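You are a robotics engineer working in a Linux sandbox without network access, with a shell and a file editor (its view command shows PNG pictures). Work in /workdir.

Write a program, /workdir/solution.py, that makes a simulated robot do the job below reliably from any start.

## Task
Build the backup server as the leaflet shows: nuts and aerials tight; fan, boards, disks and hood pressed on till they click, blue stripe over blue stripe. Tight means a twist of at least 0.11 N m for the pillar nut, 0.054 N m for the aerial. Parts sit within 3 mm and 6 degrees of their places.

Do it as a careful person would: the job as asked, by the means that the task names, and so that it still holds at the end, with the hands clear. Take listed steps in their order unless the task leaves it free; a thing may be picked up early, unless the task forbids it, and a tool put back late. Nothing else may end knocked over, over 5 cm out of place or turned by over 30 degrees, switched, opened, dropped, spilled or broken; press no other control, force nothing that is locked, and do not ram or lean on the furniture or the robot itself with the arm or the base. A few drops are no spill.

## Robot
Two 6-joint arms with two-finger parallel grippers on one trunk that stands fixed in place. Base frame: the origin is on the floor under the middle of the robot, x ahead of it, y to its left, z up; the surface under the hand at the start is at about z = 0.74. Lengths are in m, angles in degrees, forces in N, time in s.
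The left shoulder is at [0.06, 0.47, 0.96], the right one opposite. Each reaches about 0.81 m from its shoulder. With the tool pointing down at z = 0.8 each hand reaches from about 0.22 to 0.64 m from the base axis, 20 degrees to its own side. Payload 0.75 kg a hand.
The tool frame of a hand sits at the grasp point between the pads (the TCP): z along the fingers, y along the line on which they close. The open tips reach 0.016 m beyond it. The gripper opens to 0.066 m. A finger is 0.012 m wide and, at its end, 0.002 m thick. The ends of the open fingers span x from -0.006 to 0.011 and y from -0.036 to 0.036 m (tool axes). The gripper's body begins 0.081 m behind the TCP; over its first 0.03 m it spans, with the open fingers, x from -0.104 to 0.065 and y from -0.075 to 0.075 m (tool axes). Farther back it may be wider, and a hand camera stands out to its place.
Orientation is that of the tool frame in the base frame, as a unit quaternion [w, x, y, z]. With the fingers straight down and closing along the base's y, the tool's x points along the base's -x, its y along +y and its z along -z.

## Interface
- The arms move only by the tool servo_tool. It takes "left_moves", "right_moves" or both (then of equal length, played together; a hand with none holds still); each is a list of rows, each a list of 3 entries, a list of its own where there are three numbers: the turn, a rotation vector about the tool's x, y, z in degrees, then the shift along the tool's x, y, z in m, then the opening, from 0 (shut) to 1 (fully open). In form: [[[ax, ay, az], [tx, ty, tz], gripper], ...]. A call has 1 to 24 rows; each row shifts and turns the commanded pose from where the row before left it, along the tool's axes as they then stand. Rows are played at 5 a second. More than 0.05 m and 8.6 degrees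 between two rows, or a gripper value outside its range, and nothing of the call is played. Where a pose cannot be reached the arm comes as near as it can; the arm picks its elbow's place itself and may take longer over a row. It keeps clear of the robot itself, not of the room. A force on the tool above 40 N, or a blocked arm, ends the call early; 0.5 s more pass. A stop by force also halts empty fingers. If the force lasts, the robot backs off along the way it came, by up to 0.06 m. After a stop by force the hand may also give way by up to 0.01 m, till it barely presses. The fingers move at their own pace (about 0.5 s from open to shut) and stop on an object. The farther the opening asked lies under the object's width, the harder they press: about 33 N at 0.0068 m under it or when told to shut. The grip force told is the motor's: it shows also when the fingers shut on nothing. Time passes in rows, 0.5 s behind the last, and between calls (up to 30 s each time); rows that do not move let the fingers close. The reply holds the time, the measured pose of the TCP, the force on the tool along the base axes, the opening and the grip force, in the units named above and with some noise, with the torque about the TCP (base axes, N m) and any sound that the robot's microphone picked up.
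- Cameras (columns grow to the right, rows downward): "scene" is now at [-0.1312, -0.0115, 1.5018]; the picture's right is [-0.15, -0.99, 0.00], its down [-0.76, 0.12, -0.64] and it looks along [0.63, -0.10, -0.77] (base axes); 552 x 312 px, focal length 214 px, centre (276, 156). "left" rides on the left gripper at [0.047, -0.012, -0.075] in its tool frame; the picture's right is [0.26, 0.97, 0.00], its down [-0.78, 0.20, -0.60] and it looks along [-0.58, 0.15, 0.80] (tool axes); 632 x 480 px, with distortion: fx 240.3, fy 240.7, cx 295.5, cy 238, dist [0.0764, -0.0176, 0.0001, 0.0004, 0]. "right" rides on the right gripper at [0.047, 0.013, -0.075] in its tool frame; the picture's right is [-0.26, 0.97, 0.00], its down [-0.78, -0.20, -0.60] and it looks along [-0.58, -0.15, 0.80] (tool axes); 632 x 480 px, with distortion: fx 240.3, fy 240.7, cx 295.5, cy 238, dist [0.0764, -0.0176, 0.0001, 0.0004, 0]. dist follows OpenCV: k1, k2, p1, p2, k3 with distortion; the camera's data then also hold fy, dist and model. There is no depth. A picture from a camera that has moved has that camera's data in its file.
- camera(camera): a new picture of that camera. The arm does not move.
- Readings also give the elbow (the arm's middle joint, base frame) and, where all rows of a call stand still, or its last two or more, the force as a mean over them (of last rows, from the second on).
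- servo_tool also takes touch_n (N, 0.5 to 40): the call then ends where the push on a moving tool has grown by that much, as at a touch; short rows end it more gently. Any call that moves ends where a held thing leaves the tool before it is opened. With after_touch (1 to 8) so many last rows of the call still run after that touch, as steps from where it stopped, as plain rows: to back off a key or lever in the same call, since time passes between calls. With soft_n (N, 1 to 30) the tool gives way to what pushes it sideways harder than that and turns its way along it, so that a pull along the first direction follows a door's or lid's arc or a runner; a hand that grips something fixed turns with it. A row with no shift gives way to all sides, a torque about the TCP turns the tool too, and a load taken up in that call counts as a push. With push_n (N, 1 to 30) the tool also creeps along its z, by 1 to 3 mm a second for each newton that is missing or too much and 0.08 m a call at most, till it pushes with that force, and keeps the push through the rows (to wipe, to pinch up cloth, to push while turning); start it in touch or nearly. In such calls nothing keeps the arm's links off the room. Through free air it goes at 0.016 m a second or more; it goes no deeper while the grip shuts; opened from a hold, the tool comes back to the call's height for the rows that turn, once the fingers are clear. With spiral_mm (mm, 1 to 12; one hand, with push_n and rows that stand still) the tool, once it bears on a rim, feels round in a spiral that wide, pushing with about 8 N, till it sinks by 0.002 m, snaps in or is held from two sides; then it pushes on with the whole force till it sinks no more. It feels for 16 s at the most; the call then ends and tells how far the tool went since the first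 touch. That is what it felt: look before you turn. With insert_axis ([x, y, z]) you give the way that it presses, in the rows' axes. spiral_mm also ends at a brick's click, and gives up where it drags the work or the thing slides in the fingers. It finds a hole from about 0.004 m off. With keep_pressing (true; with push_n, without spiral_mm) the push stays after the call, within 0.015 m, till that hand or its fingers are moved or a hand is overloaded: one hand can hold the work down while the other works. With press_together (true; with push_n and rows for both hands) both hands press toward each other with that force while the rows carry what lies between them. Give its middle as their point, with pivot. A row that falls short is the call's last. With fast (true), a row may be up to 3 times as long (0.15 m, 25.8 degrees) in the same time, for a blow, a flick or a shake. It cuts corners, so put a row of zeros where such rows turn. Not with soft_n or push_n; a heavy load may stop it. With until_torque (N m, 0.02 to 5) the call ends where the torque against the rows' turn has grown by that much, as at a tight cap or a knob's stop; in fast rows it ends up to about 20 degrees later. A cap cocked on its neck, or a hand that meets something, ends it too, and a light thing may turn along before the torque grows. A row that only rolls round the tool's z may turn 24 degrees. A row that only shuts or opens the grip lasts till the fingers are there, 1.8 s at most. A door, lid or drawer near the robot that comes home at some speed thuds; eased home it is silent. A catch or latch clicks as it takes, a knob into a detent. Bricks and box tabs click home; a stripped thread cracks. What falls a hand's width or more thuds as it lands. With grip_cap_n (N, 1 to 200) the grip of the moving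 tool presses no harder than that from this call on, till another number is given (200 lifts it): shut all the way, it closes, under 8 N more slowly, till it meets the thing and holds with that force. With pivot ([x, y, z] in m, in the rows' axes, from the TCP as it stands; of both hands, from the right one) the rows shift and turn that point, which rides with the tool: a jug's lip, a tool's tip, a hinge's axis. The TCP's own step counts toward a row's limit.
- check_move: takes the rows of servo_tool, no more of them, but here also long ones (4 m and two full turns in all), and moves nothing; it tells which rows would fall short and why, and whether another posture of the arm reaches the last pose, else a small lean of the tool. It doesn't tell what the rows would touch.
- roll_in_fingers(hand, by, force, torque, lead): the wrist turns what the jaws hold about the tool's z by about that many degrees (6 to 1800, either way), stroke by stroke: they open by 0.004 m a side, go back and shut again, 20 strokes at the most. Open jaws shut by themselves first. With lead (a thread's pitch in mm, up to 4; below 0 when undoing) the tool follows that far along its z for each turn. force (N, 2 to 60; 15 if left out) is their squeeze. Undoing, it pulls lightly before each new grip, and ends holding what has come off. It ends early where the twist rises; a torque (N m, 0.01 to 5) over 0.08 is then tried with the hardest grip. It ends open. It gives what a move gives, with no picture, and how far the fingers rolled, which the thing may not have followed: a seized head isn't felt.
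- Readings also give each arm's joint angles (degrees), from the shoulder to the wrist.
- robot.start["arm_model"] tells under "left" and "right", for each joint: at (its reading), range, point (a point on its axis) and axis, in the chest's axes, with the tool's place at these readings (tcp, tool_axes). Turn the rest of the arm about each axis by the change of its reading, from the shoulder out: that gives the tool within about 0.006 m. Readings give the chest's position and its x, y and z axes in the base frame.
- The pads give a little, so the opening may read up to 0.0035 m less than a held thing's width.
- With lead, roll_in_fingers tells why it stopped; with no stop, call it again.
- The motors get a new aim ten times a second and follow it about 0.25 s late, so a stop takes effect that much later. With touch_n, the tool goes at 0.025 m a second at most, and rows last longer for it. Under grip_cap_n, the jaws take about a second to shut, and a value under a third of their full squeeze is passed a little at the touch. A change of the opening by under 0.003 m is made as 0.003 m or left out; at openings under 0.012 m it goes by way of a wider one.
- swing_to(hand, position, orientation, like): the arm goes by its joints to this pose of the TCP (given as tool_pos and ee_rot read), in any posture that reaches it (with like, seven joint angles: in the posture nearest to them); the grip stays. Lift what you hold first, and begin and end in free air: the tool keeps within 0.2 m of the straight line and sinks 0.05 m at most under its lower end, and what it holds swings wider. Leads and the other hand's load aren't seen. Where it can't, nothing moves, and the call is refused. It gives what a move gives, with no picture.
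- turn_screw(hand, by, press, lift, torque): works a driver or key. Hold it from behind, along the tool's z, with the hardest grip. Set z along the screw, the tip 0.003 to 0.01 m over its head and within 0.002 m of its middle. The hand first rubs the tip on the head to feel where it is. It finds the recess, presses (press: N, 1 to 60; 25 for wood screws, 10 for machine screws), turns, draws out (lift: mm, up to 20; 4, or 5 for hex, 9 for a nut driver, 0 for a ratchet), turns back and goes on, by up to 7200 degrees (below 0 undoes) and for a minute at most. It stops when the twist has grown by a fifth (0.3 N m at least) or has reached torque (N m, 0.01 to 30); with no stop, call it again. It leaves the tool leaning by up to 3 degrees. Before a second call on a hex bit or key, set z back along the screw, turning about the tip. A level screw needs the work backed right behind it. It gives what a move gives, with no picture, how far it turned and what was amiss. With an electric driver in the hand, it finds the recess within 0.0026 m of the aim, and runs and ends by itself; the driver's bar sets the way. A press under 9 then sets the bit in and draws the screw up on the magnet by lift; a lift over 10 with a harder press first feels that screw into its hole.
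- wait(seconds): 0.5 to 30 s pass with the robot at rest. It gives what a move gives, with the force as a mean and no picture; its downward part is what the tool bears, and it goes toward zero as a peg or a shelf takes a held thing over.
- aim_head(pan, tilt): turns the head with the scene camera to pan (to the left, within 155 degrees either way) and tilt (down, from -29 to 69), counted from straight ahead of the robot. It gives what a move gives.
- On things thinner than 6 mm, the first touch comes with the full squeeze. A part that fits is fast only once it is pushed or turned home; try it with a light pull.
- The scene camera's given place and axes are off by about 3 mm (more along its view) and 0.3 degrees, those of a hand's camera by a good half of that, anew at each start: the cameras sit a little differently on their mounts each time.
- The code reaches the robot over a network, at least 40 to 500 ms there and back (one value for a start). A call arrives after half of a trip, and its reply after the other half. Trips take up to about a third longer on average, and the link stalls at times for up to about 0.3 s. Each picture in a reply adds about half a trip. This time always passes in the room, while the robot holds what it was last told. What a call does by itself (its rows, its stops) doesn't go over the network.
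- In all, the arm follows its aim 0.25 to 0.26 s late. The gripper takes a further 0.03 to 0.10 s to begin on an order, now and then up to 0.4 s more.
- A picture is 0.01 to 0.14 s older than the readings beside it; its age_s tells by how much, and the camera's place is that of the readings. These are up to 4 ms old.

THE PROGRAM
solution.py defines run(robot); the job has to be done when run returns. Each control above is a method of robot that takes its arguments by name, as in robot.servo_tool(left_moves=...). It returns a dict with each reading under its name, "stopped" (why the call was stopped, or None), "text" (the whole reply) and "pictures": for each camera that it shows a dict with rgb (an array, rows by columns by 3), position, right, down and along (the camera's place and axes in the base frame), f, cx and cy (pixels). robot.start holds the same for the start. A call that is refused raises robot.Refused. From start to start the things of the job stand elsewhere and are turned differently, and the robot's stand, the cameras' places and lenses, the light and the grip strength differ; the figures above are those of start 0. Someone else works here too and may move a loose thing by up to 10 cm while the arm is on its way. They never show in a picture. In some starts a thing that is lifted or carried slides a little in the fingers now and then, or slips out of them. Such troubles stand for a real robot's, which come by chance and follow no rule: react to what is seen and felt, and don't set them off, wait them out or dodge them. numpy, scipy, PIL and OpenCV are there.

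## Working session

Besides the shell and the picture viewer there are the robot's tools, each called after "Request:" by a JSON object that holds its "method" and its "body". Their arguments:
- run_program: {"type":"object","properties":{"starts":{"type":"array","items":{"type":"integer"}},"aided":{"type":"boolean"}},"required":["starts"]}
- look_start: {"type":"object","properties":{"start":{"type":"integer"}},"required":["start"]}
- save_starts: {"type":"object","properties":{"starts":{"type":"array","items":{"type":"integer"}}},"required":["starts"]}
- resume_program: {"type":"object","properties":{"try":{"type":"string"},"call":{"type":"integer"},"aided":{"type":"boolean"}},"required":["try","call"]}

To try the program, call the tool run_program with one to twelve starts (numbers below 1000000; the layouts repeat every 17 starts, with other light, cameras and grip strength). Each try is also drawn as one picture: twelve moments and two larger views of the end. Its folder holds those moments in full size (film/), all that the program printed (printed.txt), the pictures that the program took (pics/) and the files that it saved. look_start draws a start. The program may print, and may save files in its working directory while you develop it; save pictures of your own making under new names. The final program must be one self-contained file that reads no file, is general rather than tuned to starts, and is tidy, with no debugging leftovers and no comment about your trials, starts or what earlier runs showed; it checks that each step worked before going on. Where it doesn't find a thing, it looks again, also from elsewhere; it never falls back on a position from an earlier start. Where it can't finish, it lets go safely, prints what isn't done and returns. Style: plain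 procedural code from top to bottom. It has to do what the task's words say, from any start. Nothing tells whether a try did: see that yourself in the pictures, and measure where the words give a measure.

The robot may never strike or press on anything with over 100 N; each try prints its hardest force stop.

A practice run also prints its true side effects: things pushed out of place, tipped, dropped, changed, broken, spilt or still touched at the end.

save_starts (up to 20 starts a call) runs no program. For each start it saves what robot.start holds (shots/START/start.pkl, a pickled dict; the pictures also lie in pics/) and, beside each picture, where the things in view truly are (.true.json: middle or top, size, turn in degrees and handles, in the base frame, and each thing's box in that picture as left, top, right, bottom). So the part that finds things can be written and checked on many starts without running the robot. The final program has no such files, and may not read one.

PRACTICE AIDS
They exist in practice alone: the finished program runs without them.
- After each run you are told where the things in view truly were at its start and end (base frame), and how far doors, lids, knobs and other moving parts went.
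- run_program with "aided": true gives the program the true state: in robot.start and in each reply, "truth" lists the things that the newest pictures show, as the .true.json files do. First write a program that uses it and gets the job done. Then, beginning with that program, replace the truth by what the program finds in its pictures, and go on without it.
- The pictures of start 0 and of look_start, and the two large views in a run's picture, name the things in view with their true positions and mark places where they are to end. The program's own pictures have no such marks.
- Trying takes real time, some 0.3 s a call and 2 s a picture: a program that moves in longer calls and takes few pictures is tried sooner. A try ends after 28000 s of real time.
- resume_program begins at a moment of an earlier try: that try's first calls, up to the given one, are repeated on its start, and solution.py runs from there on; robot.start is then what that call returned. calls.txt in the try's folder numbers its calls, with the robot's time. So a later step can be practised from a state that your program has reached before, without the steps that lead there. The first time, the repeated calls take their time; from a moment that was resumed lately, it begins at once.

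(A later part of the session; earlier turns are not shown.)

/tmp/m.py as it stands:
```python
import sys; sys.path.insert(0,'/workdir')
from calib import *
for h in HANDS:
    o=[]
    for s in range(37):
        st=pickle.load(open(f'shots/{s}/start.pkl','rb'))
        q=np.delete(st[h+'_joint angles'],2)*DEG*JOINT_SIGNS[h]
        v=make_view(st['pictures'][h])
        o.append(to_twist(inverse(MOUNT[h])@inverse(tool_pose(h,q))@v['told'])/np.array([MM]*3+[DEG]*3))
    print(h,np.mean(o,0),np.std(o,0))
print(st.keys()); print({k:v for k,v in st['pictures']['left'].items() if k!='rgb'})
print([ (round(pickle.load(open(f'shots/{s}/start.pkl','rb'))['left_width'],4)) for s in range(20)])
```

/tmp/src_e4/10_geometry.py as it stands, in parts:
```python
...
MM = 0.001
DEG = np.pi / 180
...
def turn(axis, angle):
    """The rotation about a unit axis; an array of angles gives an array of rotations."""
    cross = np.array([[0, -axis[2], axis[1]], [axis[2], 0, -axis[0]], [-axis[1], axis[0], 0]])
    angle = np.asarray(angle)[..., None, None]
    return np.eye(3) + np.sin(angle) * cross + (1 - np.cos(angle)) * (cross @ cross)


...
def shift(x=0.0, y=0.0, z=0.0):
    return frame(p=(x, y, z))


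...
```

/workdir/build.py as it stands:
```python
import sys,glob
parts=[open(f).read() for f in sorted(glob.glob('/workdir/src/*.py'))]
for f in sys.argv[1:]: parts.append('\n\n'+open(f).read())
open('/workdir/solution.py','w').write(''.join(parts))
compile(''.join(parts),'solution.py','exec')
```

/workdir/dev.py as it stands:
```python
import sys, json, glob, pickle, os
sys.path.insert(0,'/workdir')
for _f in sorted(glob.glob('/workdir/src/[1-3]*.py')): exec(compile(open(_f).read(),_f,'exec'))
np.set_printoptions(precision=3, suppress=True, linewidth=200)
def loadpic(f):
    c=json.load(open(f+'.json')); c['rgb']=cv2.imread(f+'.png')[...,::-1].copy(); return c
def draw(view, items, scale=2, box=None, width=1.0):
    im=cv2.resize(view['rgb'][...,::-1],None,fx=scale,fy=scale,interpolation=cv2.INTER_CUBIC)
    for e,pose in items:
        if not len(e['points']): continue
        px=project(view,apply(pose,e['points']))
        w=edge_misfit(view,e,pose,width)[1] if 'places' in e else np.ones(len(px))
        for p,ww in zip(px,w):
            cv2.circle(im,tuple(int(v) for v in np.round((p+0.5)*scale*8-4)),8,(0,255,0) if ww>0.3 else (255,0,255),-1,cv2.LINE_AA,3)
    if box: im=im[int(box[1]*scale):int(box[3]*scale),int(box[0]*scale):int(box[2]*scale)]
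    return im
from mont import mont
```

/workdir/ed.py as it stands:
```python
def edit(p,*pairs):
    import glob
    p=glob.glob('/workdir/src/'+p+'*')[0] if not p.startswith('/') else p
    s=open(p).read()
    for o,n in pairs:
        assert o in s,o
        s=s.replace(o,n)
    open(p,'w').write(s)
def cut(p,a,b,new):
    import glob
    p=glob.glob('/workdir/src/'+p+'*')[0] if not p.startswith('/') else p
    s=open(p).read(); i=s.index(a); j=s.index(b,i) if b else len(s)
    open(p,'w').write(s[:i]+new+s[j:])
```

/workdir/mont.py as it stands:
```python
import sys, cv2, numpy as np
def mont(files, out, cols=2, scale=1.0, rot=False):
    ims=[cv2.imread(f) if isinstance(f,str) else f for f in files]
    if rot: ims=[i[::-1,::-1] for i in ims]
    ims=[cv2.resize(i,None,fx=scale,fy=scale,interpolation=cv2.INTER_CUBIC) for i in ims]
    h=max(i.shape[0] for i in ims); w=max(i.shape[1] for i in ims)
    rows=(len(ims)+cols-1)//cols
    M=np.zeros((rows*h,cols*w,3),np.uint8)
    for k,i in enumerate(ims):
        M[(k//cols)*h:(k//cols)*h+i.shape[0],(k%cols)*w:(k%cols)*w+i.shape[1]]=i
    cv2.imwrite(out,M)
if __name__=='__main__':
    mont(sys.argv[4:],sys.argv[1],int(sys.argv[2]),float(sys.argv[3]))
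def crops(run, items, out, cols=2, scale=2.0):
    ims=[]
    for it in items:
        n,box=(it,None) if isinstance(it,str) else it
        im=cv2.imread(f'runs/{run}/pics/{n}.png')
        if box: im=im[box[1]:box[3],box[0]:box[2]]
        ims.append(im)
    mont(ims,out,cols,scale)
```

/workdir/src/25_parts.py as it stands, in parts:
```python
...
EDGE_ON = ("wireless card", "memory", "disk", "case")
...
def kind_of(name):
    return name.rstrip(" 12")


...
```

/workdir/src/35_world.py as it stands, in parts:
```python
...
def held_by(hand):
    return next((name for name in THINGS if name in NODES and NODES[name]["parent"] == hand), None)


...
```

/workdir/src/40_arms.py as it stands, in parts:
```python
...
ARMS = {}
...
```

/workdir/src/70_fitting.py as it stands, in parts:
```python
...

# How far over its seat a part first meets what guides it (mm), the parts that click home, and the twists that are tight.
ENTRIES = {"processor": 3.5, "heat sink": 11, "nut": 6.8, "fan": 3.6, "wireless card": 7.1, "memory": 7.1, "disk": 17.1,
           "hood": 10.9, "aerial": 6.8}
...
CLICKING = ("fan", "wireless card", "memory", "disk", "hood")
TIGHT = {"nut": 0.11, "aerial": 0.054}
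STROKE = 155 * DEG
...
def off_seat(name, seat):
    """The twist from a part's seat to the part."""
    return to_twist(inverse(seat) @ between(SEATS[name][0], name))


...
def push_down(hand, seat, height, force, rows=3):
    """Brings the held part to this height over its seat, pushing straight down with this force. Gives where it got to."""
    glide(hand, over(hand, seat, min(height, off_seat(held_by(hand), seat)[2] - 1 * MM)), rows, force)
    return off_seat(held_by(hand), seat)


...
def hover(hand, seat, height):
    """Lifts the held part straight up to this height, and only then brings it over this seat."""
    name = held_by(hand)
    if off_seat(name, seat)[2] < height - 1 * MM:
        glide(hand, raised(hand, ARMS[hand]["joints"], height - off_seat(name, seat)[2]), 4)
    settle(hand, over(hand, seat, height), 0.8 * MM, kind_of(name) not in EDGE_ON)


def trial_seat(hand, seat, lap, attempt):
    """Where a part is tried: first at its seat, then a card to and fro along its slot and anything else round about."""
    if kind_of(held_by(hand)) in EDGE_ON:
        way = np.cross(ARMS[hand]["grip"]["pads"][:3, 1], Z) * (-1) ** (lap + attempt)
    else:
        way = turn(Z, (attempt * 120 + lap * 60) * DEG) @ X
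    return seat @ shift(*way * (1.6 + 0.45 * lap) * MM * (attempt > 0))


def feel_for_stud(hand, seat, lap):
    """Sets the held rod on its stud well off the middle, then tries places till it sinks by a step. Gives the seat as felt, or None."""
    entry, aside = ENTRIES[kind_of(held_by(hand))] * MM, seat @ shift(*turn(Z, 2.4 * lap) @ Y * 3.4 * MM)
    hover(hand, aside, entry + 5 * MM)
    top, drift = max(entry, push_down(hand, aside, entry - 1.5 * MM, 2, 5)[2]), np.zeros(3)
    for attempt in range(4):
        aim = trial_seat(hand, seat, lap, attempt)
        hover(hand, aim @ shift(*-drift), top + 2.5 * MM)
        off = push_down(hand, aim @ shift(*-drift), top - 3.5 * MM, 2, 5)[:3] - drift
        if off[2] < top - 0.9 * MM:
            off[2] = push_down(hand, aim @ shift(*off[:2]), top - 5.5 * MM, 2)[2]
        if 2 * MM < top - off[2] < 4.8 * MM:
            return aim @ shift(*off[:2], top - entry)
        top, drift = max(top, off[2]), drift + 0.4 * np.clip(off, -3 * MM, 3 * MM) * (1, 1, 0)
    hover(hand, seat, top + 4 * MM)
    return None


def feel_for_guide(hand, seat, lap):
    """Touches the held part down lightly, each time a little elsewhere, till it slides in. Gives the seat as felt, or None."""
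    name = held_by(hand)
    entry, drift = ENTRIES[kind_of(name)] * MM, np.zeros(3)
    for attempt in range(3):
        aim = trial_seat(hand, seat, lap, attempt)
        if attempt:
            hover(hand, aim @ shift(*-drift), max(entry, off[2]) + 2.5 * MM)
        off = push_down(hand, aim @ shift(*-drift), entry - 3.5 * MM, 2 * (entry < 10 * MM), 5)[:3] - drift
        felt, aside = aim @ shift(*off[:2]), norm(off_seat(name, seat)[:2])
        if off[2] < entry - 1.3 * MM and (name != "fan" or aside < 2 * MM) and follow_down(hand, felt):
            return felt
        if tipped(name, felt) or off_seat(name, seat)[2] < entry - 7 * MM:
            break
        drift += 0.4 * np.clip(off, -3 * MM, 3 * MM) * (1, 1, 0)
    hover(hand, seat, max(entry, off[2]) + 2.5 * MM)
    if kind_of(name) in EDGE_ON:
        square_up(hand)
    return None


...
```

View /workdir/v/a.png

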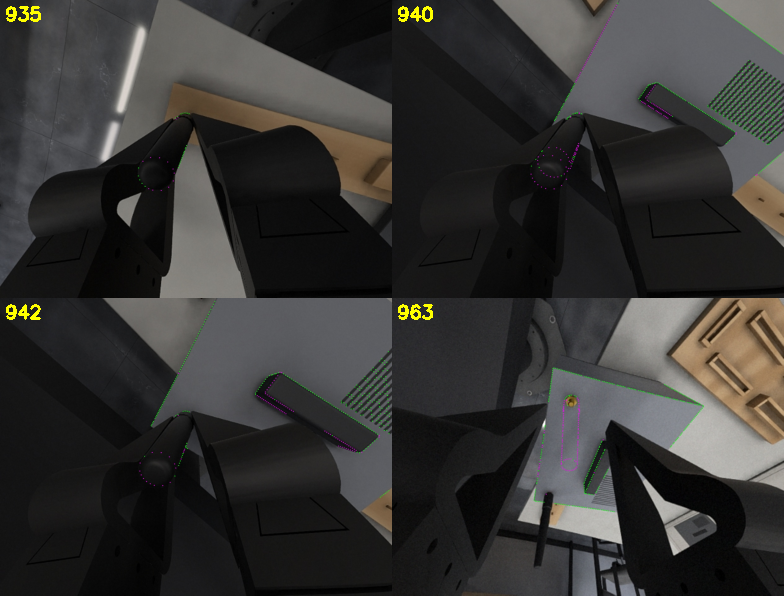

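```bash
cd /workdir && cat > /tmp/e1.py <<'E'
from ed import *
cut('70_','def trial_seat','def feel_for_guide','''def trial_shift(hand, lap, attempt):
    """Where a part is tried: first at its seat, then a card to and fro along its slot and anything else round about."""
    if kind_of(held_by(hand)) in EDGE_ON:
        way = np.cross(ARMS[hand]["grip"]["pads"][:3, 1], Z) * (-1) ** (lap + attempt)
    else:
        way = turn(Z, (attempt * 120 + lap * 60) * DEG) @ X
    return way * (1.6 + 0.45 * lap) * MM * (attempt > 0)


def touch_down(hand, seat, spot):
    """Lowers the held part by way of this spot in its seat's frame till it sinks no more. Gives the spot at which it stands."""
    for step in range(5):
        push_down(hand, seat @ shift(*spot[:2]), spot[2] - 1.5 * MM, 2, 3 if step else 5)
        before, spot = spot, off_seat(held_by(hand), seat)[:3]
        if step and spot[2] > before[2] - 0.6 * MM:
            break
    return spot


def feel_for_stud(hand, seat, lap):
    """Sets the held rod on its stud well off the middle, then tries places till it sinks by a step. Gives the seat as felt, or None."""
    entry, spots = ENTRIES[kind_of(held_by(hand))] * MM, []
    aims = [turn(Z, 2.4 * lap) @ Y * 3.4 * MM] + [trial_shift(hand, lap, attempt) for attempt in range(4)]
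    while aims:
        aim, level = aims.pop(0), max([entry] + [spot[2] for spot in spots])
        hover(hand, seat @ shift(*aim), level + 4.5 * MM)
        spots.append(touch_down(hand, seat, aim + level * Z))
        top = max(spot[2] for spot in spots)
        sunk = [spot for spot in spots if 2 * MM < top - spot[2] < 4.8 * MM]
        if sunk and sunk[-1] is spots[-1]:
            return seat @ shift(*spots[-1] - (top - entry - spots[-1][2]) * 0 - (spots[-1][2] - top + entry) * Z)
        if sunk and len(spots) < 5:
            aims.insert(0, sunk[-1] * (1, 1, 0))
    hover(hand, seat, level + 4.5 * MM)
    return None


''')
edit('70_',('return seat @ shift(*spots[-1] - (top - entry - spots[-1][2]) * 0 - (spots[-1][2] - top + entry) * Z)','return seat @ shift(*spots[-1][:2], top - entry)'),
('aim = trial_seat(hand, seat, lap, attempt)','aim = seat @ shift(*trial_shift(hand, lap, attempt))'),
('''TIGHT = {"nut": 0.11, "aerial": 0.054}''','''# The twist that counts as tight (N m). The aerial needs less, but the wrist's friction can feign that much.
TIGHT = {"nut": 0.11, "aerial": 0.1}'''),
('''(mm), the parts that click home, and the twists that are tight.''','''(mm).'''))
E
PYTHONPATH=. python3 /tmp/e1.py; sed -n 1,16p src/70_fitting.py; ls runs/057_start87/pics | sed -n 1,200p | tr '\n' ' ' | cut -c1-900; cat m.py
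```

```text
# ---------------------------------------------------------------- fitting a held part

# How far over its seat a part first meets what guides it (mm).
ENTRIES = {"processor": 3.5, "heat sink": 11, "nut": 6.8, "fan": 3.6, "wireless card": 7.1, "memory": 7.1, "disk": 17.1,
           "hood": 10.9, "aerial": 6.8}
# How far over its seat a part may still be when it rests on its catch (mm).
CATCHES = {"disk": 2.8, "hood": 3.3}
CLICKING = ("fan", "wireless card", "memory", "disk", "hood")
# The twist that counts as tight (N m). The aerial needs less, but the wrist's friction can feign that much.
TIGHT = {"nut": 0.11, "aerial": 0.1}
STROKE = 155 * DEG


def choose_seat(hand, name):
000_left.json 000_left.png 000_right.json 000_right.png 000_scene.json 000_scene.png 010_left.json 010_left.png 013_left.json 013_left.png 017_left.json 017_left.png 020_left.json 020_left.png 029_right.json 029_right.png 032_right.json 032_right.png 036_right.json 036_right.png 045_left.json 045_left.png 047_left.json 047_left.png 052_left.json 052_left.png 058_left.json 058_left.png 066_left.json 066_left.png 074_left.json 074_left.png 076_left.json 076_left.png 081_left.json 081_left.png 088_left.json 088_left.png 095_left.json 095_left.png 103_left.json 103_left.png 105_left.json 105_left.png 113_left.json 113_left.png 118_left.json 118_left.png 125_left.json 125_left.png 132_left.json 132_left.png 134_left.json 134_left.png 141_left.json 141_left.png 143_left.json 143_left.png 145_left.json 145_left.png 147_left.json 147_left.png 150_left.json 150_left.png 152_left.json 152_left.png
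import sys,cv2,glob
from mont import mont
# usage: m.py run cols scale n[:x0,y0,x1,y1] ...   (n = call number; prefix r for raw picture)
run,cols,sc=sys.argv[1],int(sys.argv[2]),float(sys.argv[3]); ims=[]; box=None
run=glob.glob('runs/'+run+'*')[0]
def raw(n):
    P=sorted(glob.glob(run+'/pics/*.png'),key=lambda f:int(f.split('/')[-1].split('_')[0])); C=[int(l.split()[0].strip(':.')) for l in open(run+'/calls.txt') if 'camera' in l]
    return P[len(P)-len(C)+C.index(n)]
for a in sys.argv[4:]:
    n,*b=a.split(':')
    if b: box=[int(v) for v in b[0].split(',')] if b[0] else None
    if n[0]=='r':
        im=cv2.resize(cv2.imread(raw(int(n[1:]))),None,fx=2,fy=2,interpolation=cv2.INTER_CUBIC)
    else: im=cv2.imread(run+'/see_%04d.jpg'%int(n))
    if box: im=im[2*box[1]:2*box[3],2*box[0]:2*box[2]]
    im=cv2.resize(im,None,fx=sc/2,fy=sc/2,interpolation=cv2.INTER_AREA if sc<2 else cv2.INTER_CUBIC); cv2.putText(im,n,(5,20),0,0.6,(0,255,255),2); ims.append(im)
mont(ims,'v/a.png',cols)
```

```bash
cd /workdir && grep -n camera runs/057_start87/calls.txt | sed -n 24,40p | cut -c1-80; grep -c "^\[.*set_down" runs/057*/log.txt; python3 m.py 057_start87 2 1.0 r150 r152 r164 r167
```

```text
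107:107 248.3 s camera
113:113 258.2 s camera
115:115 261.7 s camera
117:117 265.3 s camera
119:119 268.8 s camera
121:121 272.3 s camera
123:123 275.9 s camera
125:125 279.5 s camera
130:130 288.3 s camera
134:134 297.3 s camera
136:136 300.1 s camera
143:143 311.7 s camera
150:150 329.6 s camera
153:153 333.4 s camera
156:156 338.2 s camera
159:159 342.0 s camera
165:165 352.5 s camera
runs/057_start75/log.txt:0
runs/057_start76/log.txt:0
runs/057_start77/log.txt:1
runs/057_start81/log.txt:0
runs/057_start82/log.txt:1
runs/057_start83/log.txt:0
runs/057_start84/log.txt:0
runs/057_start85/log.txt:1
runs/057_start86/log.txt:0
runs/057_start87/log.txt:1
runs/057_start88/log.txt:0
runs/057_start89/log.txt:0Traceback (most recent call last):
  File "/workdir/m.py", line 13, in <module>
    im=cv2.resize(cv2.imread(raw(int(n[1:]))),None,fx=2,fy=2,interpolation=cv2.INTER_CUBIC)
                             ~~~^^^^^^^^^^^^
  File "/workdir/m.py", line 8, in raw
    return P[len(P)-len(C)+C.index(n)]
                           ~~~~~~~^^^
ValueError: 152 is not in list
```

```bash
cd /workdir && python3 m.py 057_start87 2 1.0 r150 r153 r165 r168
```

```text
(no output)
```

View /workdir/v/a.png

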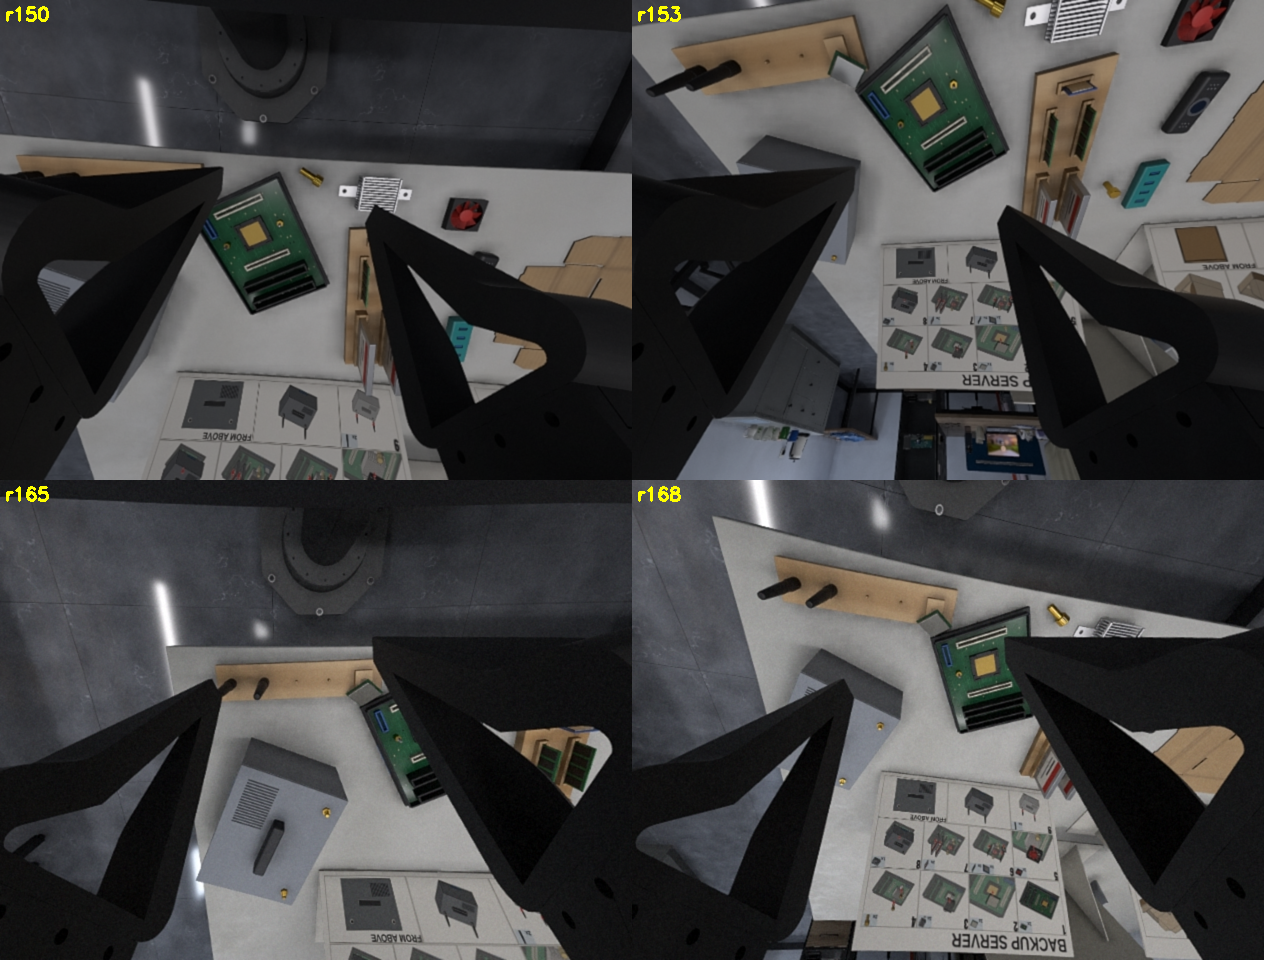

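```bash
cd /workdir && (timeout 500 python3 mock.py 3 2>&1 | tail -5) ; python3 build.py exp/dev.py exp/fitlog.py
```

```text
3 heat:l0 v fan:r0 v nut :l-67 v case:l0@-79 ->0.53,0.06,23 case:l-24@45 ->0.35,0.09,93 proc:l-8 heat:l0 nut :l0 nut :r-82 v nut :r-44 v nut :r0 {Setback with the nut 2: the nut 2 does not go in} v nut :r0 {Setback with the nut 2: the nut 2 does not go in} v nut :r0 {Setback with the nut 2: the nut 2 does not go in} v nut :r0 {Setback with the nut 2: the nut 2 does not go in} v nut :r0 {Setback with the nut 2: the nut 2 does not go in} v nut :r0 {Setback with the nut 2: the nut 2 does not go in} v nut :r0 {Setback with the nut 2: the nut 2 does not go in} v nut :r0 {Setback with the nut 2: the nut 2 does not go in} v nut :r0 {Setback with the nut 2: the nut 2 does not go in} v nut :r0 {Setback with the nut 2: the nut 2 does not go in} v {Not done: nut 2, fan, wireless card, memory 1, memory 2, disk 1, disk 2, hood, aerial 1, aerial 2} | calls 2464 rows 14978 est 4967s cpu 180
```

Request:
{"method": "run_program", "body": {"starts": [90,91,95,96,97,102,103,104,105,106,107,108], "aided": true}}

```text
start 90: the program ran to its end; ended at 1772 s after 1024 calls; force stops 0; side effects: none; picture: runs/058_start90/film.png
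truly, at the start (base frame, m): server case middle [0.603, -0.029, 0.757], turned -95.0 degrees; processor middle [0.416, -0.109, 0.764], turned -96.0 degrees; heat sink middle [0.6, 0.295, 0.753], turned 91.0 degrees; pillar nut middle [0.335, -0.102, 0.747], turned 130.0 degrees; pillar nut middle [0.358, -0.289, 0.753], turned 172.0 degrees; cooling fan middle [0.406, 0.032, 0.746], turned -148.0 degrees; memory module middle [0.417, 0.21, 0.769], turned -90.0 degrees; memory module middle [0.417, 0.166, 0.769], turned -90.0 degrees; wireless card middle [0.354, 0.188, 0.77], turned -90.0 degrees; hard disk middle [0.534, 0.209, 0.789], turned -90.0 degrees; hard disk middle [0.534, 0.165, 0.789], turned -90.0 degrees; server hood middle [0.568, -0.236, 0.792], turned -7.0 degrees; aerial middle [0.402, -0.245, 0.796], turned -96.0 degrees; aerial middle [0.398, -0.29, 0.796], turned -96.0 degrees; peg holder middle [0.407, -0.195, 0.751], turned -96.0 degrees; slotted holder middle [0.467, 0.188, 0.754], turned -90.0 degrees
truly, at the end (base frame, m): server case middle [0.405, 0.066, 0.757], turned 1.0 degrees; server hood middle [0.405, 0.066, 0.802], turned 1.0 degrees; aerial middle [0.329, 0.116, 0.882], turned 137.0 degrees; aerial middle [0.479, 0.12, 0.882], turned -147.0 degrees; brown pizza box left front ear middle [0.428, 0.531, 0.741], turned to -0.0 degrees (shut 90.0, open 0.0); webcam middle [0.475, 0.375, 0.749], turned -6.0 degrees; brown pizza box left side middle [0.428, 0.638, 0.741], turned to -0.0 degrees (shut 90.0, open 0.0); brown pizza box inner wall middle [0.535, 0.474, 0.741], turned to -0.0 degrees (shut 90.0, open 0.0); brown pizza box wall top middle [0.535, 0.502, 0.741], turned to -0.0 degrees (shut 90.0, open 0.0); brown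 pizza box front wall middle [0.535, 0.531, 0.741], turned to -0.0 degrees (shut 90.0, open 0.0); peg holder middle [0.407, -0.195, 0.751], turned -96.0 degrees; brown pizza box middle [0.535, 0.638, 0.741], turned 0.0 degrees; brown pizza box left back ear middle [0.428, 0.745, 0.741], turned to 0.0 degrees (shut 90.0, open 0.0); usb hub middle [0.605, 0.38, 0.748], turned 5.0 degrees; slotted holder middle [0.467, 0.188, 0.754], turned -90.0 degrees
truly, parts that move: brown pizza box left front ear turns from 90 (shut) to 0 (open) degrees: -0 at the start, -0 to -0 on the way, -0 at the end; brown pizza box left side turns from 90 (shut) to 0 (open) degrees: -0 at the start, -0 to -0 on the way, -0 at the end; brown pizza box inner wall turns from 90 (shut) to 0 (open) degrees: -0 at the start, -0 to -0 on the way, -0 at the end; brown pizza box wall top turns from 90 (shut) to 0 (open) degrees: -0 at the start, -0 to -0 on the way, -0 at the end; brown pizza box front wall turns from 90 (shut) to 0 (open) degrees: -0 at the start, -0 to -0 on the way, -0 at the end; brown pizza box left back ear turns from 90 (shut) to 0 (open) degrees: 0 at the start, 0 to 0 on the way, 0 at the end
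[101] Setback with the processor: the case is not where it was
[180] Setback with the processor: the processor is not where it was
[1024] The server is built.

start 91: the program ran to its end; ended at 1525 s after 931 calls; force stops 0; side effects: none; picture: runs/058_start91/film.png
truly, at the start (base frame, m): server case middle [0.448, 0.027, 0.757], turned -95.0 degrees; processor middle [0.224, -0.019, 0.764], turned -93.0 degrees; heat sink middle [0.301, 0.097, 0.753], turned 161.0 degrees; pillar nut middle [0.301, 0.011, 0.747], turned 133.0 degrees; pillar nut middle [0.276, -0.096, 0.747], turned 67.0 degrees; cooling fan middle [0.321, -0.05, 0.746], turned 87.0 degrees; memory module middle [0.324, 0.255, 0.769], turned -95.0 degrees; memory module middle [0.321, 0.211, 0.769], turned -95.0 degrees; wireless card middle [0.26, 0.239, 0.77], turned -95.0 degrees; hard disk middle [0.441, 0.244, 0.789], turned -95.0 degrees; hard disk middle [0.437, 0.201, 0.789], turned -95.0 degrees; server hood middle [0.438, -0.192, 0.792], turned 7.0 degrees; aerial middle [0.216, -0.156, 0.796], turned -93.0 degrees; aerial middle [0.214, -0.201, 0.796], turned -93.0 degrees; slotted holder middle [0.372, 0.228, 0.754], turned -95.0 degrees; peg holder middle [0.219, -0.106, 0.751], turned -93.0 degrees
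truly, at the end (base frame, m): server case middle [0.336, 0.046, 0.757], turned -95.0 degrees; server hood middle [0.336, 0.046, 0.802], turned -95.0 degrees; aerial middle [0.394, 0.116, 0.882], turned 145.0 degrees; aerial middle [0.382, -0.033, 0.882], turned 71.0 degrees; webcam middle [0.325, 0.425, 0.749], turned -6.0 degrees; brown pizza box left front ear middle [0.278, 0.581, 0.741], turned to -0.0 degrees (shut 90.0, open 0.0); brown pizza box inner wall middle [0.385, 0.524, 0.741], turned to -0.0 degrees (shut 90.0, open 0.0); brown pizza box wall top middle [0.385, 0.552, 0.741], turned to -0.0 degrees (shut 90.0, open 0.0); brown pizza box front wall middle [0.385, 0.581, 0.741], turned to -0.0 degrees (shut 90.0, open 0.0); usb hub middle [0.455, 0.43, 0.748], turned 5.0 degrees; brown pizza box left side middle [0.278, 0.688, 0.741], turned to -0.0 degrees (shut 90.0, open 0.0); brown pizza box right front ear middle [0.492, 0.581, 0.741], turned to -0.0 degrees (shut 90.0, open 0.0); brown pizza box middle [0.385, 0.688, 0.741], turned 0.0 degrees; slotted holder middle [0.372, 0.229, 0.754], turned -95.0 degrees; brown pizza box right side middle [0.492, 0.688, 0.741], turned to -0.0 degrees (shut 90.0, open 0.0); brown pizza box left back ear middle [0.278, 0.795, 0.741], turned to 0.0 degrees (shut 90.0, open 0.0)
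truly, parts that move: brown pizza box left front ear turns from 90 (shut) to 0 (open) degrees: -0 at the start, -0 to -0 on the way, -0 at the end; brown pizza box inner wall turns from 90 (shut) to 0 (open) degrees: -0 at the start, -0 to -0 on the way, -0 at the end; brown pizza box wall top turns from 90 (shut) to 0 (open) degrees: -0 at the start, -0 to -0 on the way, -0 at the end; brown pizza box front wall turns from 90 (shut) to 0 (open) degrees: -0 at the start, -0 to -0 on the way, -0 at the end; brown pizza box left side turns from 90 (shut) to 0 (open) degrees: -0 at the start, -0 to -0 on the way, -0 at the end; brown pizza box right front ear turns from 90 (shut) to 0 (open) degrees: -0 at the start, -0 to -0 on the way, -0 at the end; brown pizza box right side turns from 90 (shut) to 0 (open) degrees: -0 at the start, -0 to -0 on the way, -0 at the end; brown pizza box left back ear turns from 90 (shut) to 0 (open) degrees: 0 at the start, 0 to 0 on the way, 0 at the end
[931] The server is built.

start 95: the program ran to its end; ended at 1952 s after 925 calls; force stops 0; side effects: none; picture: runs/058_start95/film.png
truly, at the start (base frame, m): server case middle [0.449, 0.006, 0.757], turned 0.0 degrees; processor middle [0.233, -0.073, 0.764], turned -80.0 degrees; heat sink middle [0.255, 0.1, 0.753], turned 95.0 degrees; pillar nut middle [0.54, -0.119, 0.747], turned 69.0 degrees; cooling fan middle [0.24, 0.018, 0.746], turned 142.0 degrees; memory module middle [0.336, 0.235, 0.769], turned -95.0 degrees; memory module middle [0.333, 0.191, 0.769], turned -95.0 degrees; wireless card middle [0.271, 0.218, 0.77], turned -95.0 degrees; hard disk middle [0.453, 0.226, 0.789], turned -95.0 degrees; hard disk middle [0.449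, 0.182, 0.789], turned -95.0 degrees; server hood middle [0.404, -0.201, 0.792], turned 102.0 degrees; aerial middle [0.255, -0.208, 0.796], turned -80.0 degrees; aerial middle [0.263, -0.252, 0.796], turned -80.0 degrees; slotted holder middle [0.384, 0.209, 0.754], turned -95.0 degrees; webcam middle [0.325, 0.375, 0.749], turned -6.0 degrees; peg holder middle [0.247, -0.159, 0.751], turned -80.0 degrees
truly, at the end (base frame, m): server hood middle [0.343, -0.016, 0.802], turned 16.0 degrees; aerial middle [0.257, 0.013, 0.882], turned 59.0 degrees; aerial middle [0.401, 0.054, 0.882], turned -133.0 degrees; brown pizza box left front ear middle [0.278, 0.531, 0.741], turned to -0.0 degrees (shut 90.0, open 0.0); webcam middle [0.325, 0.375, 0.749], turned -6.0 degrees; brown pizza box inner wall middle [0.385, 0.474, 0.741], turned to -0.0 degrees (shut 90.0, open 0.0); brown pizza box wall top middle [0.385, 0.502, 0.741], turned to -0.0 degrees (shut 90.0, open 0.0); brown pizza box front wall middle [0.385, 0.531, 0.741], turned to -0.0 degrees (shut 90.0, open 0.0); brown pizza box left side middle [0.278, 0.638, 0.741], turned to -0.0 degrees (shut 90.0, open 0.0); usb hub middle [0.455, 0.38, 0.748], turned 5.0 degrees; brown pizza box middle [0.385, 0.638, 0.741], turned 0.0 degrees; brown pizza box right front ear middle [0.492, 0.531, 0.741], turned to -0.0 degrees (shut 90.0, open 0.0); brown pizza box right side middle [0.492, 0.638, 0.741], turned to -0.0 degrees (shut 90.0, open 0.0); brown pizza box left back ear middle [0.278, 0.745, 0.741], turned to 0.0 degrees (shut 90.0, open 0.0); slotted holder middle [0.383, 0.209, 0.754], turned -95.0 degrees; peg holder middle [0.263, -0.191, 0.751], turned -71.0 degrees
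truly, parts that move: brown pizza box inner wall turns from 90 (shut) to 0 (open) degrees: -0 at the start, -0 to -0 on the way, -0 at the end; brown pizza box left front ear turns from 90 (shut) to 0 (open) degrees: -0 at the start, -0 to -0 on the way, -0 at the end; brown pizza box wall top turns from 90 (shut) to 0 (open) degrees: -0 at the start, -0 to -0 on the way, -0 at the end; brown pizza box front wall turns from 90 (shut) to 0 (open) degrees: -0 at the start, -0 to -0 on the way, -0 at the end; brown pizza box left side turns from 90 (shut) to 0 (open) degrees: -0 at the start, -0 to -0 on the way, -0 at the end; brown pizza box right front ear turns from 90 (shut) to 0 (open) degrees: -0 at the start, -0 to -0 on the way, -0 at the end; brown pizza box right side turns from 90 (shut) to 0 (open) degrees: -0 at the start, -0 to -0 on the way, -0 at the end; brown pizza box left back ear turns from 90 (shut) to 0 (open) degrees: 0 at the start, 0 to 0 on the way, 0 at the end
[925] The server is built.

start 96: the program ran to its end; ended at 1517 s after 866 calls; force stops 0; side effects: none; picture: runs/058_start96/film.png
truly, at the start (base frame, m): server case middle [0.526, 0.024, 0.757], turned -92.0 degrees; processor middle [0.3, -0.076, 0.764], turned -87.0 degrees; heat sink middle [0.3, 0.107, 0.753], turned -88.0 degrees; pillar nut middle [0.272, 0.22, 0.747], turned 148.0 degrees; pillar nut middle [0.237, 0.202, 0.747], turned -156.0 degrees; cooling fan middle [0.311, -0.007, 0.746], turned -86.0 degrees; memory module middle [0.401, 0.262, 0.769], turned -79.0 degrees; memory module middle [0.41, 0.219, 0.769], turned -79.0 degrees; wireless card middle [0.344, 0.228, 0.77], turned -79.0 degrees; hard disk middle [0.516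, 0.285, 0.789], turned -79.0 degrees; hard disk middle [0.525, 0.241, 0.789], turned -79.0 degrees; server hood middle [0.48, -0.185, 0.792], turned -1.0 degrees; aerial middle [0.308, -0.213, 0.796], turned -87.0 degrees; aerial middle [0.31, -0.258, 0.796], turned -87.0 degrees; peg holder middle [0.305, -0.163, 0.751], turned -87.0 degrees; slotted holder middle [0.454, 0.25, 0.754], turned -79.0 degrees
truly, at the end (base frame, m): server case middle [0.363, 0.07, 0.757], turned -104.0 degrees; server hood middle [0.363, 0.07, 0.802], turned -104.0 degrees; aerial middle [0.432, 0.13, 0.882], turned -74.0 degrees; aerial middle [0.394, -0.015, 0.882], turned 31.0 degrees; webcam middle [0.375, 0.425, 0.749], turned -6.0 degrees; brown pizza box left front ear middle [0.328, 0.581, 0.741], turned to -0.0 degrees (shut 90.0, open 0.0); brown pizza box inner wall middle [0.435, 0.524, 0.741], turned to -0.0 degrees (shut 90.0, open 0.0); brown pizza box wall top middle [0.435, 0.552, 0.741], turned to -0.0 degrees (shut 90.0, open 0.0); brown pizza box front wall middle [0.435, 0.581, 0.741], turned to -0.0 degrees (shut 90.0, open 0.0); usb hub middle [0.505, 0.43, 0.748], turned 5.0 degrees; brown pizza box left side middle [0.328, 0.688, 0.741], turned to -0.0 degrees (shut 90.0, open 0.0); slotted holder middle [0.454, 0.25, 0.754], turned -79.0 degrees; brown pizza box middle [0.435, 0.688, 0.741], turned 0.0 degrees; brown pizza box right front ear middle [0.542, 0.581, 0.741], turned to -0.0 degrees (shut 90.0, open 0.0); peg holder middle [0.304, -0.163, 0.751], turned -87.0 degrees; brown pizza box left back ear middle [0.328, 0.795, 0.741], turned to 0.0 degrees (shut 90.0, open 0.0)
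truly, parts that move: brown pizza box left front ear turns from 90 (shut) to 0 (open) degrees: -0 at the start, -0 to -0 on the way, -0 at the end; brown pizza box inner wall turns from 90 (shut) to 0 (open) degrees: -0 at the start, -0 to -0 on the way, -0 at the end; brown pizza box wall top turns from 90 (shut) to 0 (open) degrees: -0 at the start, -0 to -0 on the way, -0 at the end; brown pizza box front wall turns from 90 (shut) to 0 (open) degrees: -0 at the start, -0 to -0 on the way, -0 at the end; brown pizza box left side turns from 90 (shut) to 0 (open) degrees: -0 at the start, -0 to -0 on the way, -0 at the end; brown pizza box right front ear turns from 90 (shut) to 0 (open) degrees: -0 at the start, -0 to -0 on the way, -0 at the end; brown pizza box left back ear turns from 90 (shut) to 0 (open) degrees: 0 at the start, 0 to 0 on the way, 0 at the end
[172] Setback with the nut 1: the nut 2 is not where it was
[621] Setback with the hood: the hood is not where it was
[866] The server is built.

start 97: the program ran to its end; ended at 1656 s after 961 calls; force stops 0; side effects: none; picture: runs/058_start97/film.png
truly, at the start (base frame, m): server case middle [0.492, 0.134, 0.757], turned -85.0 degrees; processor middle [0.306, 0.035, 0.764], turned -86.0 degrees; heat sink middle [0.267, 0.197, 0.753], turned -176.0 degrees; pillar nut middle [0.339, 0.163, 0.747], turned 179.0 degrees; pillar nut middle [0.238, 0.071, 0.747], turned 48.0 degrees; cooling fan middle [0.363, 0.129, 0.746], turned 173.0 degrees; memory module middle [0.395, 0.339, 0.769], turned -78.0 degrees; memory module middle [0.404, 0.296, 0.769], turned -78.0 degrees; wireless card middle [0.337, 0.304, 0.77], turned -78.0 degrees; hard disk middle [0.509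, 0.362, 0.789], turned -78.0 degrees; hard disk middle [0.518, 0.319, 0.789], turned -78.0 degrees; server hood middle [0.475, -0.072, 0.792], turned 6.0 degrees; aerial middle [0.316, -0.102, 0.796], turned -86.0 degrees; aerial middle [0.319, -0.146, 0.796], turned -86.0 degrees; peg holder middle [0.312, -0.052, 0.751], turned -86.0 degrees; webcam middle [0.375, 0.525, 0.749], turned -6.0 degrees
truly, at the end (base frame, m): server case middle [0.424, 0.163, 0.757], turned 24.0 degrees; server hood middle [0.424, 0.163, 0.802], turned 25.0 degrees; aerial middle [0.335, 0.179, 0.882], turned -81.0 degrees; aerial middle [0.471, 0.242, 0.882], turned 90.0 degrees; webcam middle [0.375, 0.525, 0.749], turned -6.0 degrees; brown pizza box left front ear middle [0.328, 0.681, 0.741], turned to -0.0 degrees (shut 90.0, open 0.0); slotted holder middle [0.447, 0.328, 0.754], turned -78.0 degrees; brown pizza box inner wall middle [0.435, 0.624, 0.741], turned to -0.0 degrees (shut 90.0, open 0.0); usb hub middle [0.505, 0.53, 0.748], turned 5.0 degrees; brown pizza box wall top middle [0.435, 0.652, 0.741], turned to -0.0 degrees (shut 90.0, open 0.0); brown pizza box front wall middle [0.435, 0.681, 0.741], turned to -0.0 degrees (shut 90.0, open 0.0); brown pizza box left side middle [0.328, 0.788, 0.741], turned to -0.0 degrees (shut 90.0, open 0.0); brown pizza box right front ear middle [0.542, 0.681, 0.741], turned to -0.0 degrees (shut 90.0, open 0.0)
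truly, parts that move: brown pizza box left front ear turns from 90 (shut) to 0 (open) degrees: -0 at the start, -0 to -0 on the way, -0 at the end; brown pizza box inner wall turns from 90 (shut) to 0 (open) degrees: -0 at the start, -0 to -0 on the way, -0 at the end; brown pizza box wall top turns from 90 (shut) to 0 (open) degrees: -0 at the start, -0 to -0 on the way, -0 at the end; brown pizza box front wall turns from 90 (shut) to 0 (open) degrees: -0 at the start, -0 to -0 on the way, -0 at the end; brown pizza box left side turns from 90 (shut) to 0 (open) degrees: -0 at the start, -0 to -0 on the way, -0 at the end; brown pizza box right front ear turns from 90 (shut) to 0 (open) degrees: -0 at the start, -0 to -0 on the way, -0 at the end
[133] Setback with the processor: the processor is off its seat
[449] Setback with the fan: the fan is not where it was
[667] Setback with the hood: the case is not where it was
[672] Setback with the hood: the case is not where it was
[961] The server is built.

start 102: the program ran to its end; ended at 1628 s after 907 calls; force stops 0; side effects: none; picture: runs/058_start102/film.png
truly, at the start (base frame, m): server case middle [0.513, -0.009, 0.757], turned -96.0 degrees; processor middle [0.313, -0.097, 0.764], turned -91.0 degrees; heat sink middle [0.309, 0.056, 0.753], turned -94.0 degrees; pillar nut middle [0.382, -0.076, 0.747], turned 24.0 degrees; pillar nut middle [0.234, -0.302, 0.747], turned -164.0 degrees; cooling fan middle [0.331, -0.012, 0.746], turned -92.0 degrees; memory module middle [0.359, 0.196, 0.769], turned -85.0 degrees; memory module middle [0.363, 0.153, 0.769], turned -85.0 degrees; wireless card middle [0.298, 0.17, 0.77], turned -85.0 degrees; hard disk middle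 [0.476, 0.206, 0.789], turned -85.0 degrees; hard disk middle [0.479, 0.162, 0.789], turned -85.0 degrees; server hood middle [0.461, -0.218, 0.792], turned -2.0 degrees; aerial middle [0.312, -0.234, 0.796], turned -91.0 degrees; aerial middle [0.311, -0.279, 0.796], turned -91.0 degrees; slotted holder middle [0.41, 0.178, 0.754], turned -85.0 degrees; peg holder middle [0.312, -0.184, 0.751], turned -91.0 degrees
truly, at the end (base frame, m): server case middle [0.308, 0.01, 0.757], turned 169.0 degrees; wireless card middle [0.385, 0.051, 0.768], turned 169.0 degrees; server hood middle [0.308, 0.01, 0.802], turned 169.0 degrees; aerial middle [0.371, -0.056, 0.882], turned 19.0 degrees; aerial middle [0.224, -0.026, 0.882], turned 48.0 degrees; brown pizza box left front ear middle [0.328, 0.531, 0.741], turned to -0.0 degrees (shut 90.0, open 0.0); webcam middle [0.375, 0.375, 0.749], turned -6.0 degrees; brown pizza box inner wall middle [0.435, 0.474, 0.741], turned to -0.0 degrees (shut 90.0, open 0.0); brown pizza box wall top middle [0.435, 0.502, 0.741], turned to -0.0 degrees (shut 90.0, open 0.0); brown pizza box front wall middle [0.435, 0.531, 0.741], turned to -0.0 degrees (shut 90.0, open 0.0); brown pizza box left side middle [0.328, 0.638, 0.741], turned to -0.0 degrees (shut 90.0, open 0.0); brown pizza box middle [0.435, 0.638, 0.741], turned 0.0 degrees; usb hub middle [0.505, 0.38, 0.748], turned 5.0 degrees; brown pizza box right front ear middle [0.542, 0.531, 0.741], turned to -0.0 degrees (shut 90.0, open 0.0); peg holder middle [0.31, -0.185, 0.751], turned -92.0 degrees; brown pizza box right side middle [0.542, 0.638, 0.741], turned to -0.0 degrees (shut 90.0, open 0.0)
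truly, parts that move: brown pizza box left front ear turns from 90 (shut) to 0 (open) degrees: -0 at the start, -0 to -0 on the way, -0 at the end; brown pizza box inner wall turns from 90 (shut) to 0 (open) degrees: -0 at the start, -0 to -0 on the way, -0 at the end; brown pizza box wall top turns from 90 (shut) to 0 (open) degrees: -0 at the start, -0 to -0 on the way, -0 at the end; brown pizza box front wall turns from 90 (shut) to 0 (open) degrees: -0 at the start, -0 to -0 on the way, -0 at the end; brown pizza box left side turns from 90 (shut) to 0 (open) degrees: -0 at the start, -0 to -0 on the way, -0 at the end; brown pizza box right front ear turns from 90 (shut) to 0 (open) degrees: -0 at the start, -0 to -0 on the way, -0 at the end; brown pizza box right side turns from 90 (shut) to 0 (open) degrees: -0 at the start, -0 to -0 on the way, -0 at the end
[907] The server is built.

start 103: the program ran to its end; ended at 1526 s after 900 calls; force stops 0; side effects: none; picture: runs/058_start103/film.png
truly, at the start (base frame, m): server case middle [0.557, -0.017, 0.757], turned -83.0 degrees; processor middle [0.338, -0.078, 0.764], turned -98.0 degrees; heat sink middle [0.387, 0.008, 0.753], turned -95.0 degrees; pillar nut middle [0.323, -0.147, 0.761], turned 60.0 degrees; pillar nut middle [0.353, -0.249, 0.747], turned -175.0 degrees; cooling fan middle [0.372, 0.125, 0.746], turned -19.0 degrees; memory module middle [0.462, 0.257, 0.769], turned -95.0 degrees; memory module middle [0.458, 0.213, 0.769], turned -95.0 degrees; wireless card middle [0.397, 0.24, 0.77], turned -95.0 degrees; hard disk middle [0.578, 0.247, 0.789], turned -95.0 degrees; hard disk middle [0.575, 0.203, 0.789], turned -95.0 degrees; server hood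 middle [0.524, -0.247, 0.792], turned 2.0 degrees; aerial middle [0.319, -0.214, 0.796], turned -98.0 degrees; aerial middle [0.312, -0.258, 0.796], turned -98.0 degrees; peg holder middle [0.326, -0.164, 0.751], turned -98.0 degrees; slotted holder middle [0.509, 0.231, 0.754], turned -95.0 degrees
truly, at the end (base frame, m): server case middle [0.37, 0.066, 0.757], turned -115.0 degrees; server hood middle [0.37, 0.066, 0.802], turned -115.0 degrees; aerial middle [0.448, 0.113, 0.882], turned -26.0 degrees; aerial middle [0.386, -0.024, 0.882], turned 21.0 degrees; brown pizza box left front ear middle [0.378, 0.531, 0.741], turned to -0.0 degrees (shut 90.0, open 0.0); webcam middle [0.425, 0.375, 0.749], turned -6.0 degrees; brown pizza box left side middle [0.378, 0.638, 0.741], turned to -0.0 degrees (shut 90.0, open 0.0); brown pizza box inner wall middle [0.485, 0.474, 0.741], turned to -0.0 degrees (shut 90.0, open 0.0); brown pizza box wall top middle [0.485, 0.502, 0.741], turned to -0.0 degrees (shut 90.0, open 0.0); brown pizza box front wall middle [0.485, 0.531, 0.741], turned to -0.0 degrees (shut 90.0, open 0.0); brown pizza box middle [0.485, 0.638, 0.741], turned 0.0 degrees; usb hub middle [0.555, 0.38, 0.748], turned 5.0 degrees; brown pizza box left back ear middle [0.378, 0.745, 0.741], turned to 0.0 degrees (shut 90.0, open 0.0); peg holder middle [0.325, -0.165, 0.751], turned -98.0 degrees; brown pizza box right front ear middle [0.592, 0.531, 0.741], turned to -0.0 degrees (shut 90.0, open 0.0); slotted holder middle [0.509, 0.231, 0.754], turned -95.0 degrees
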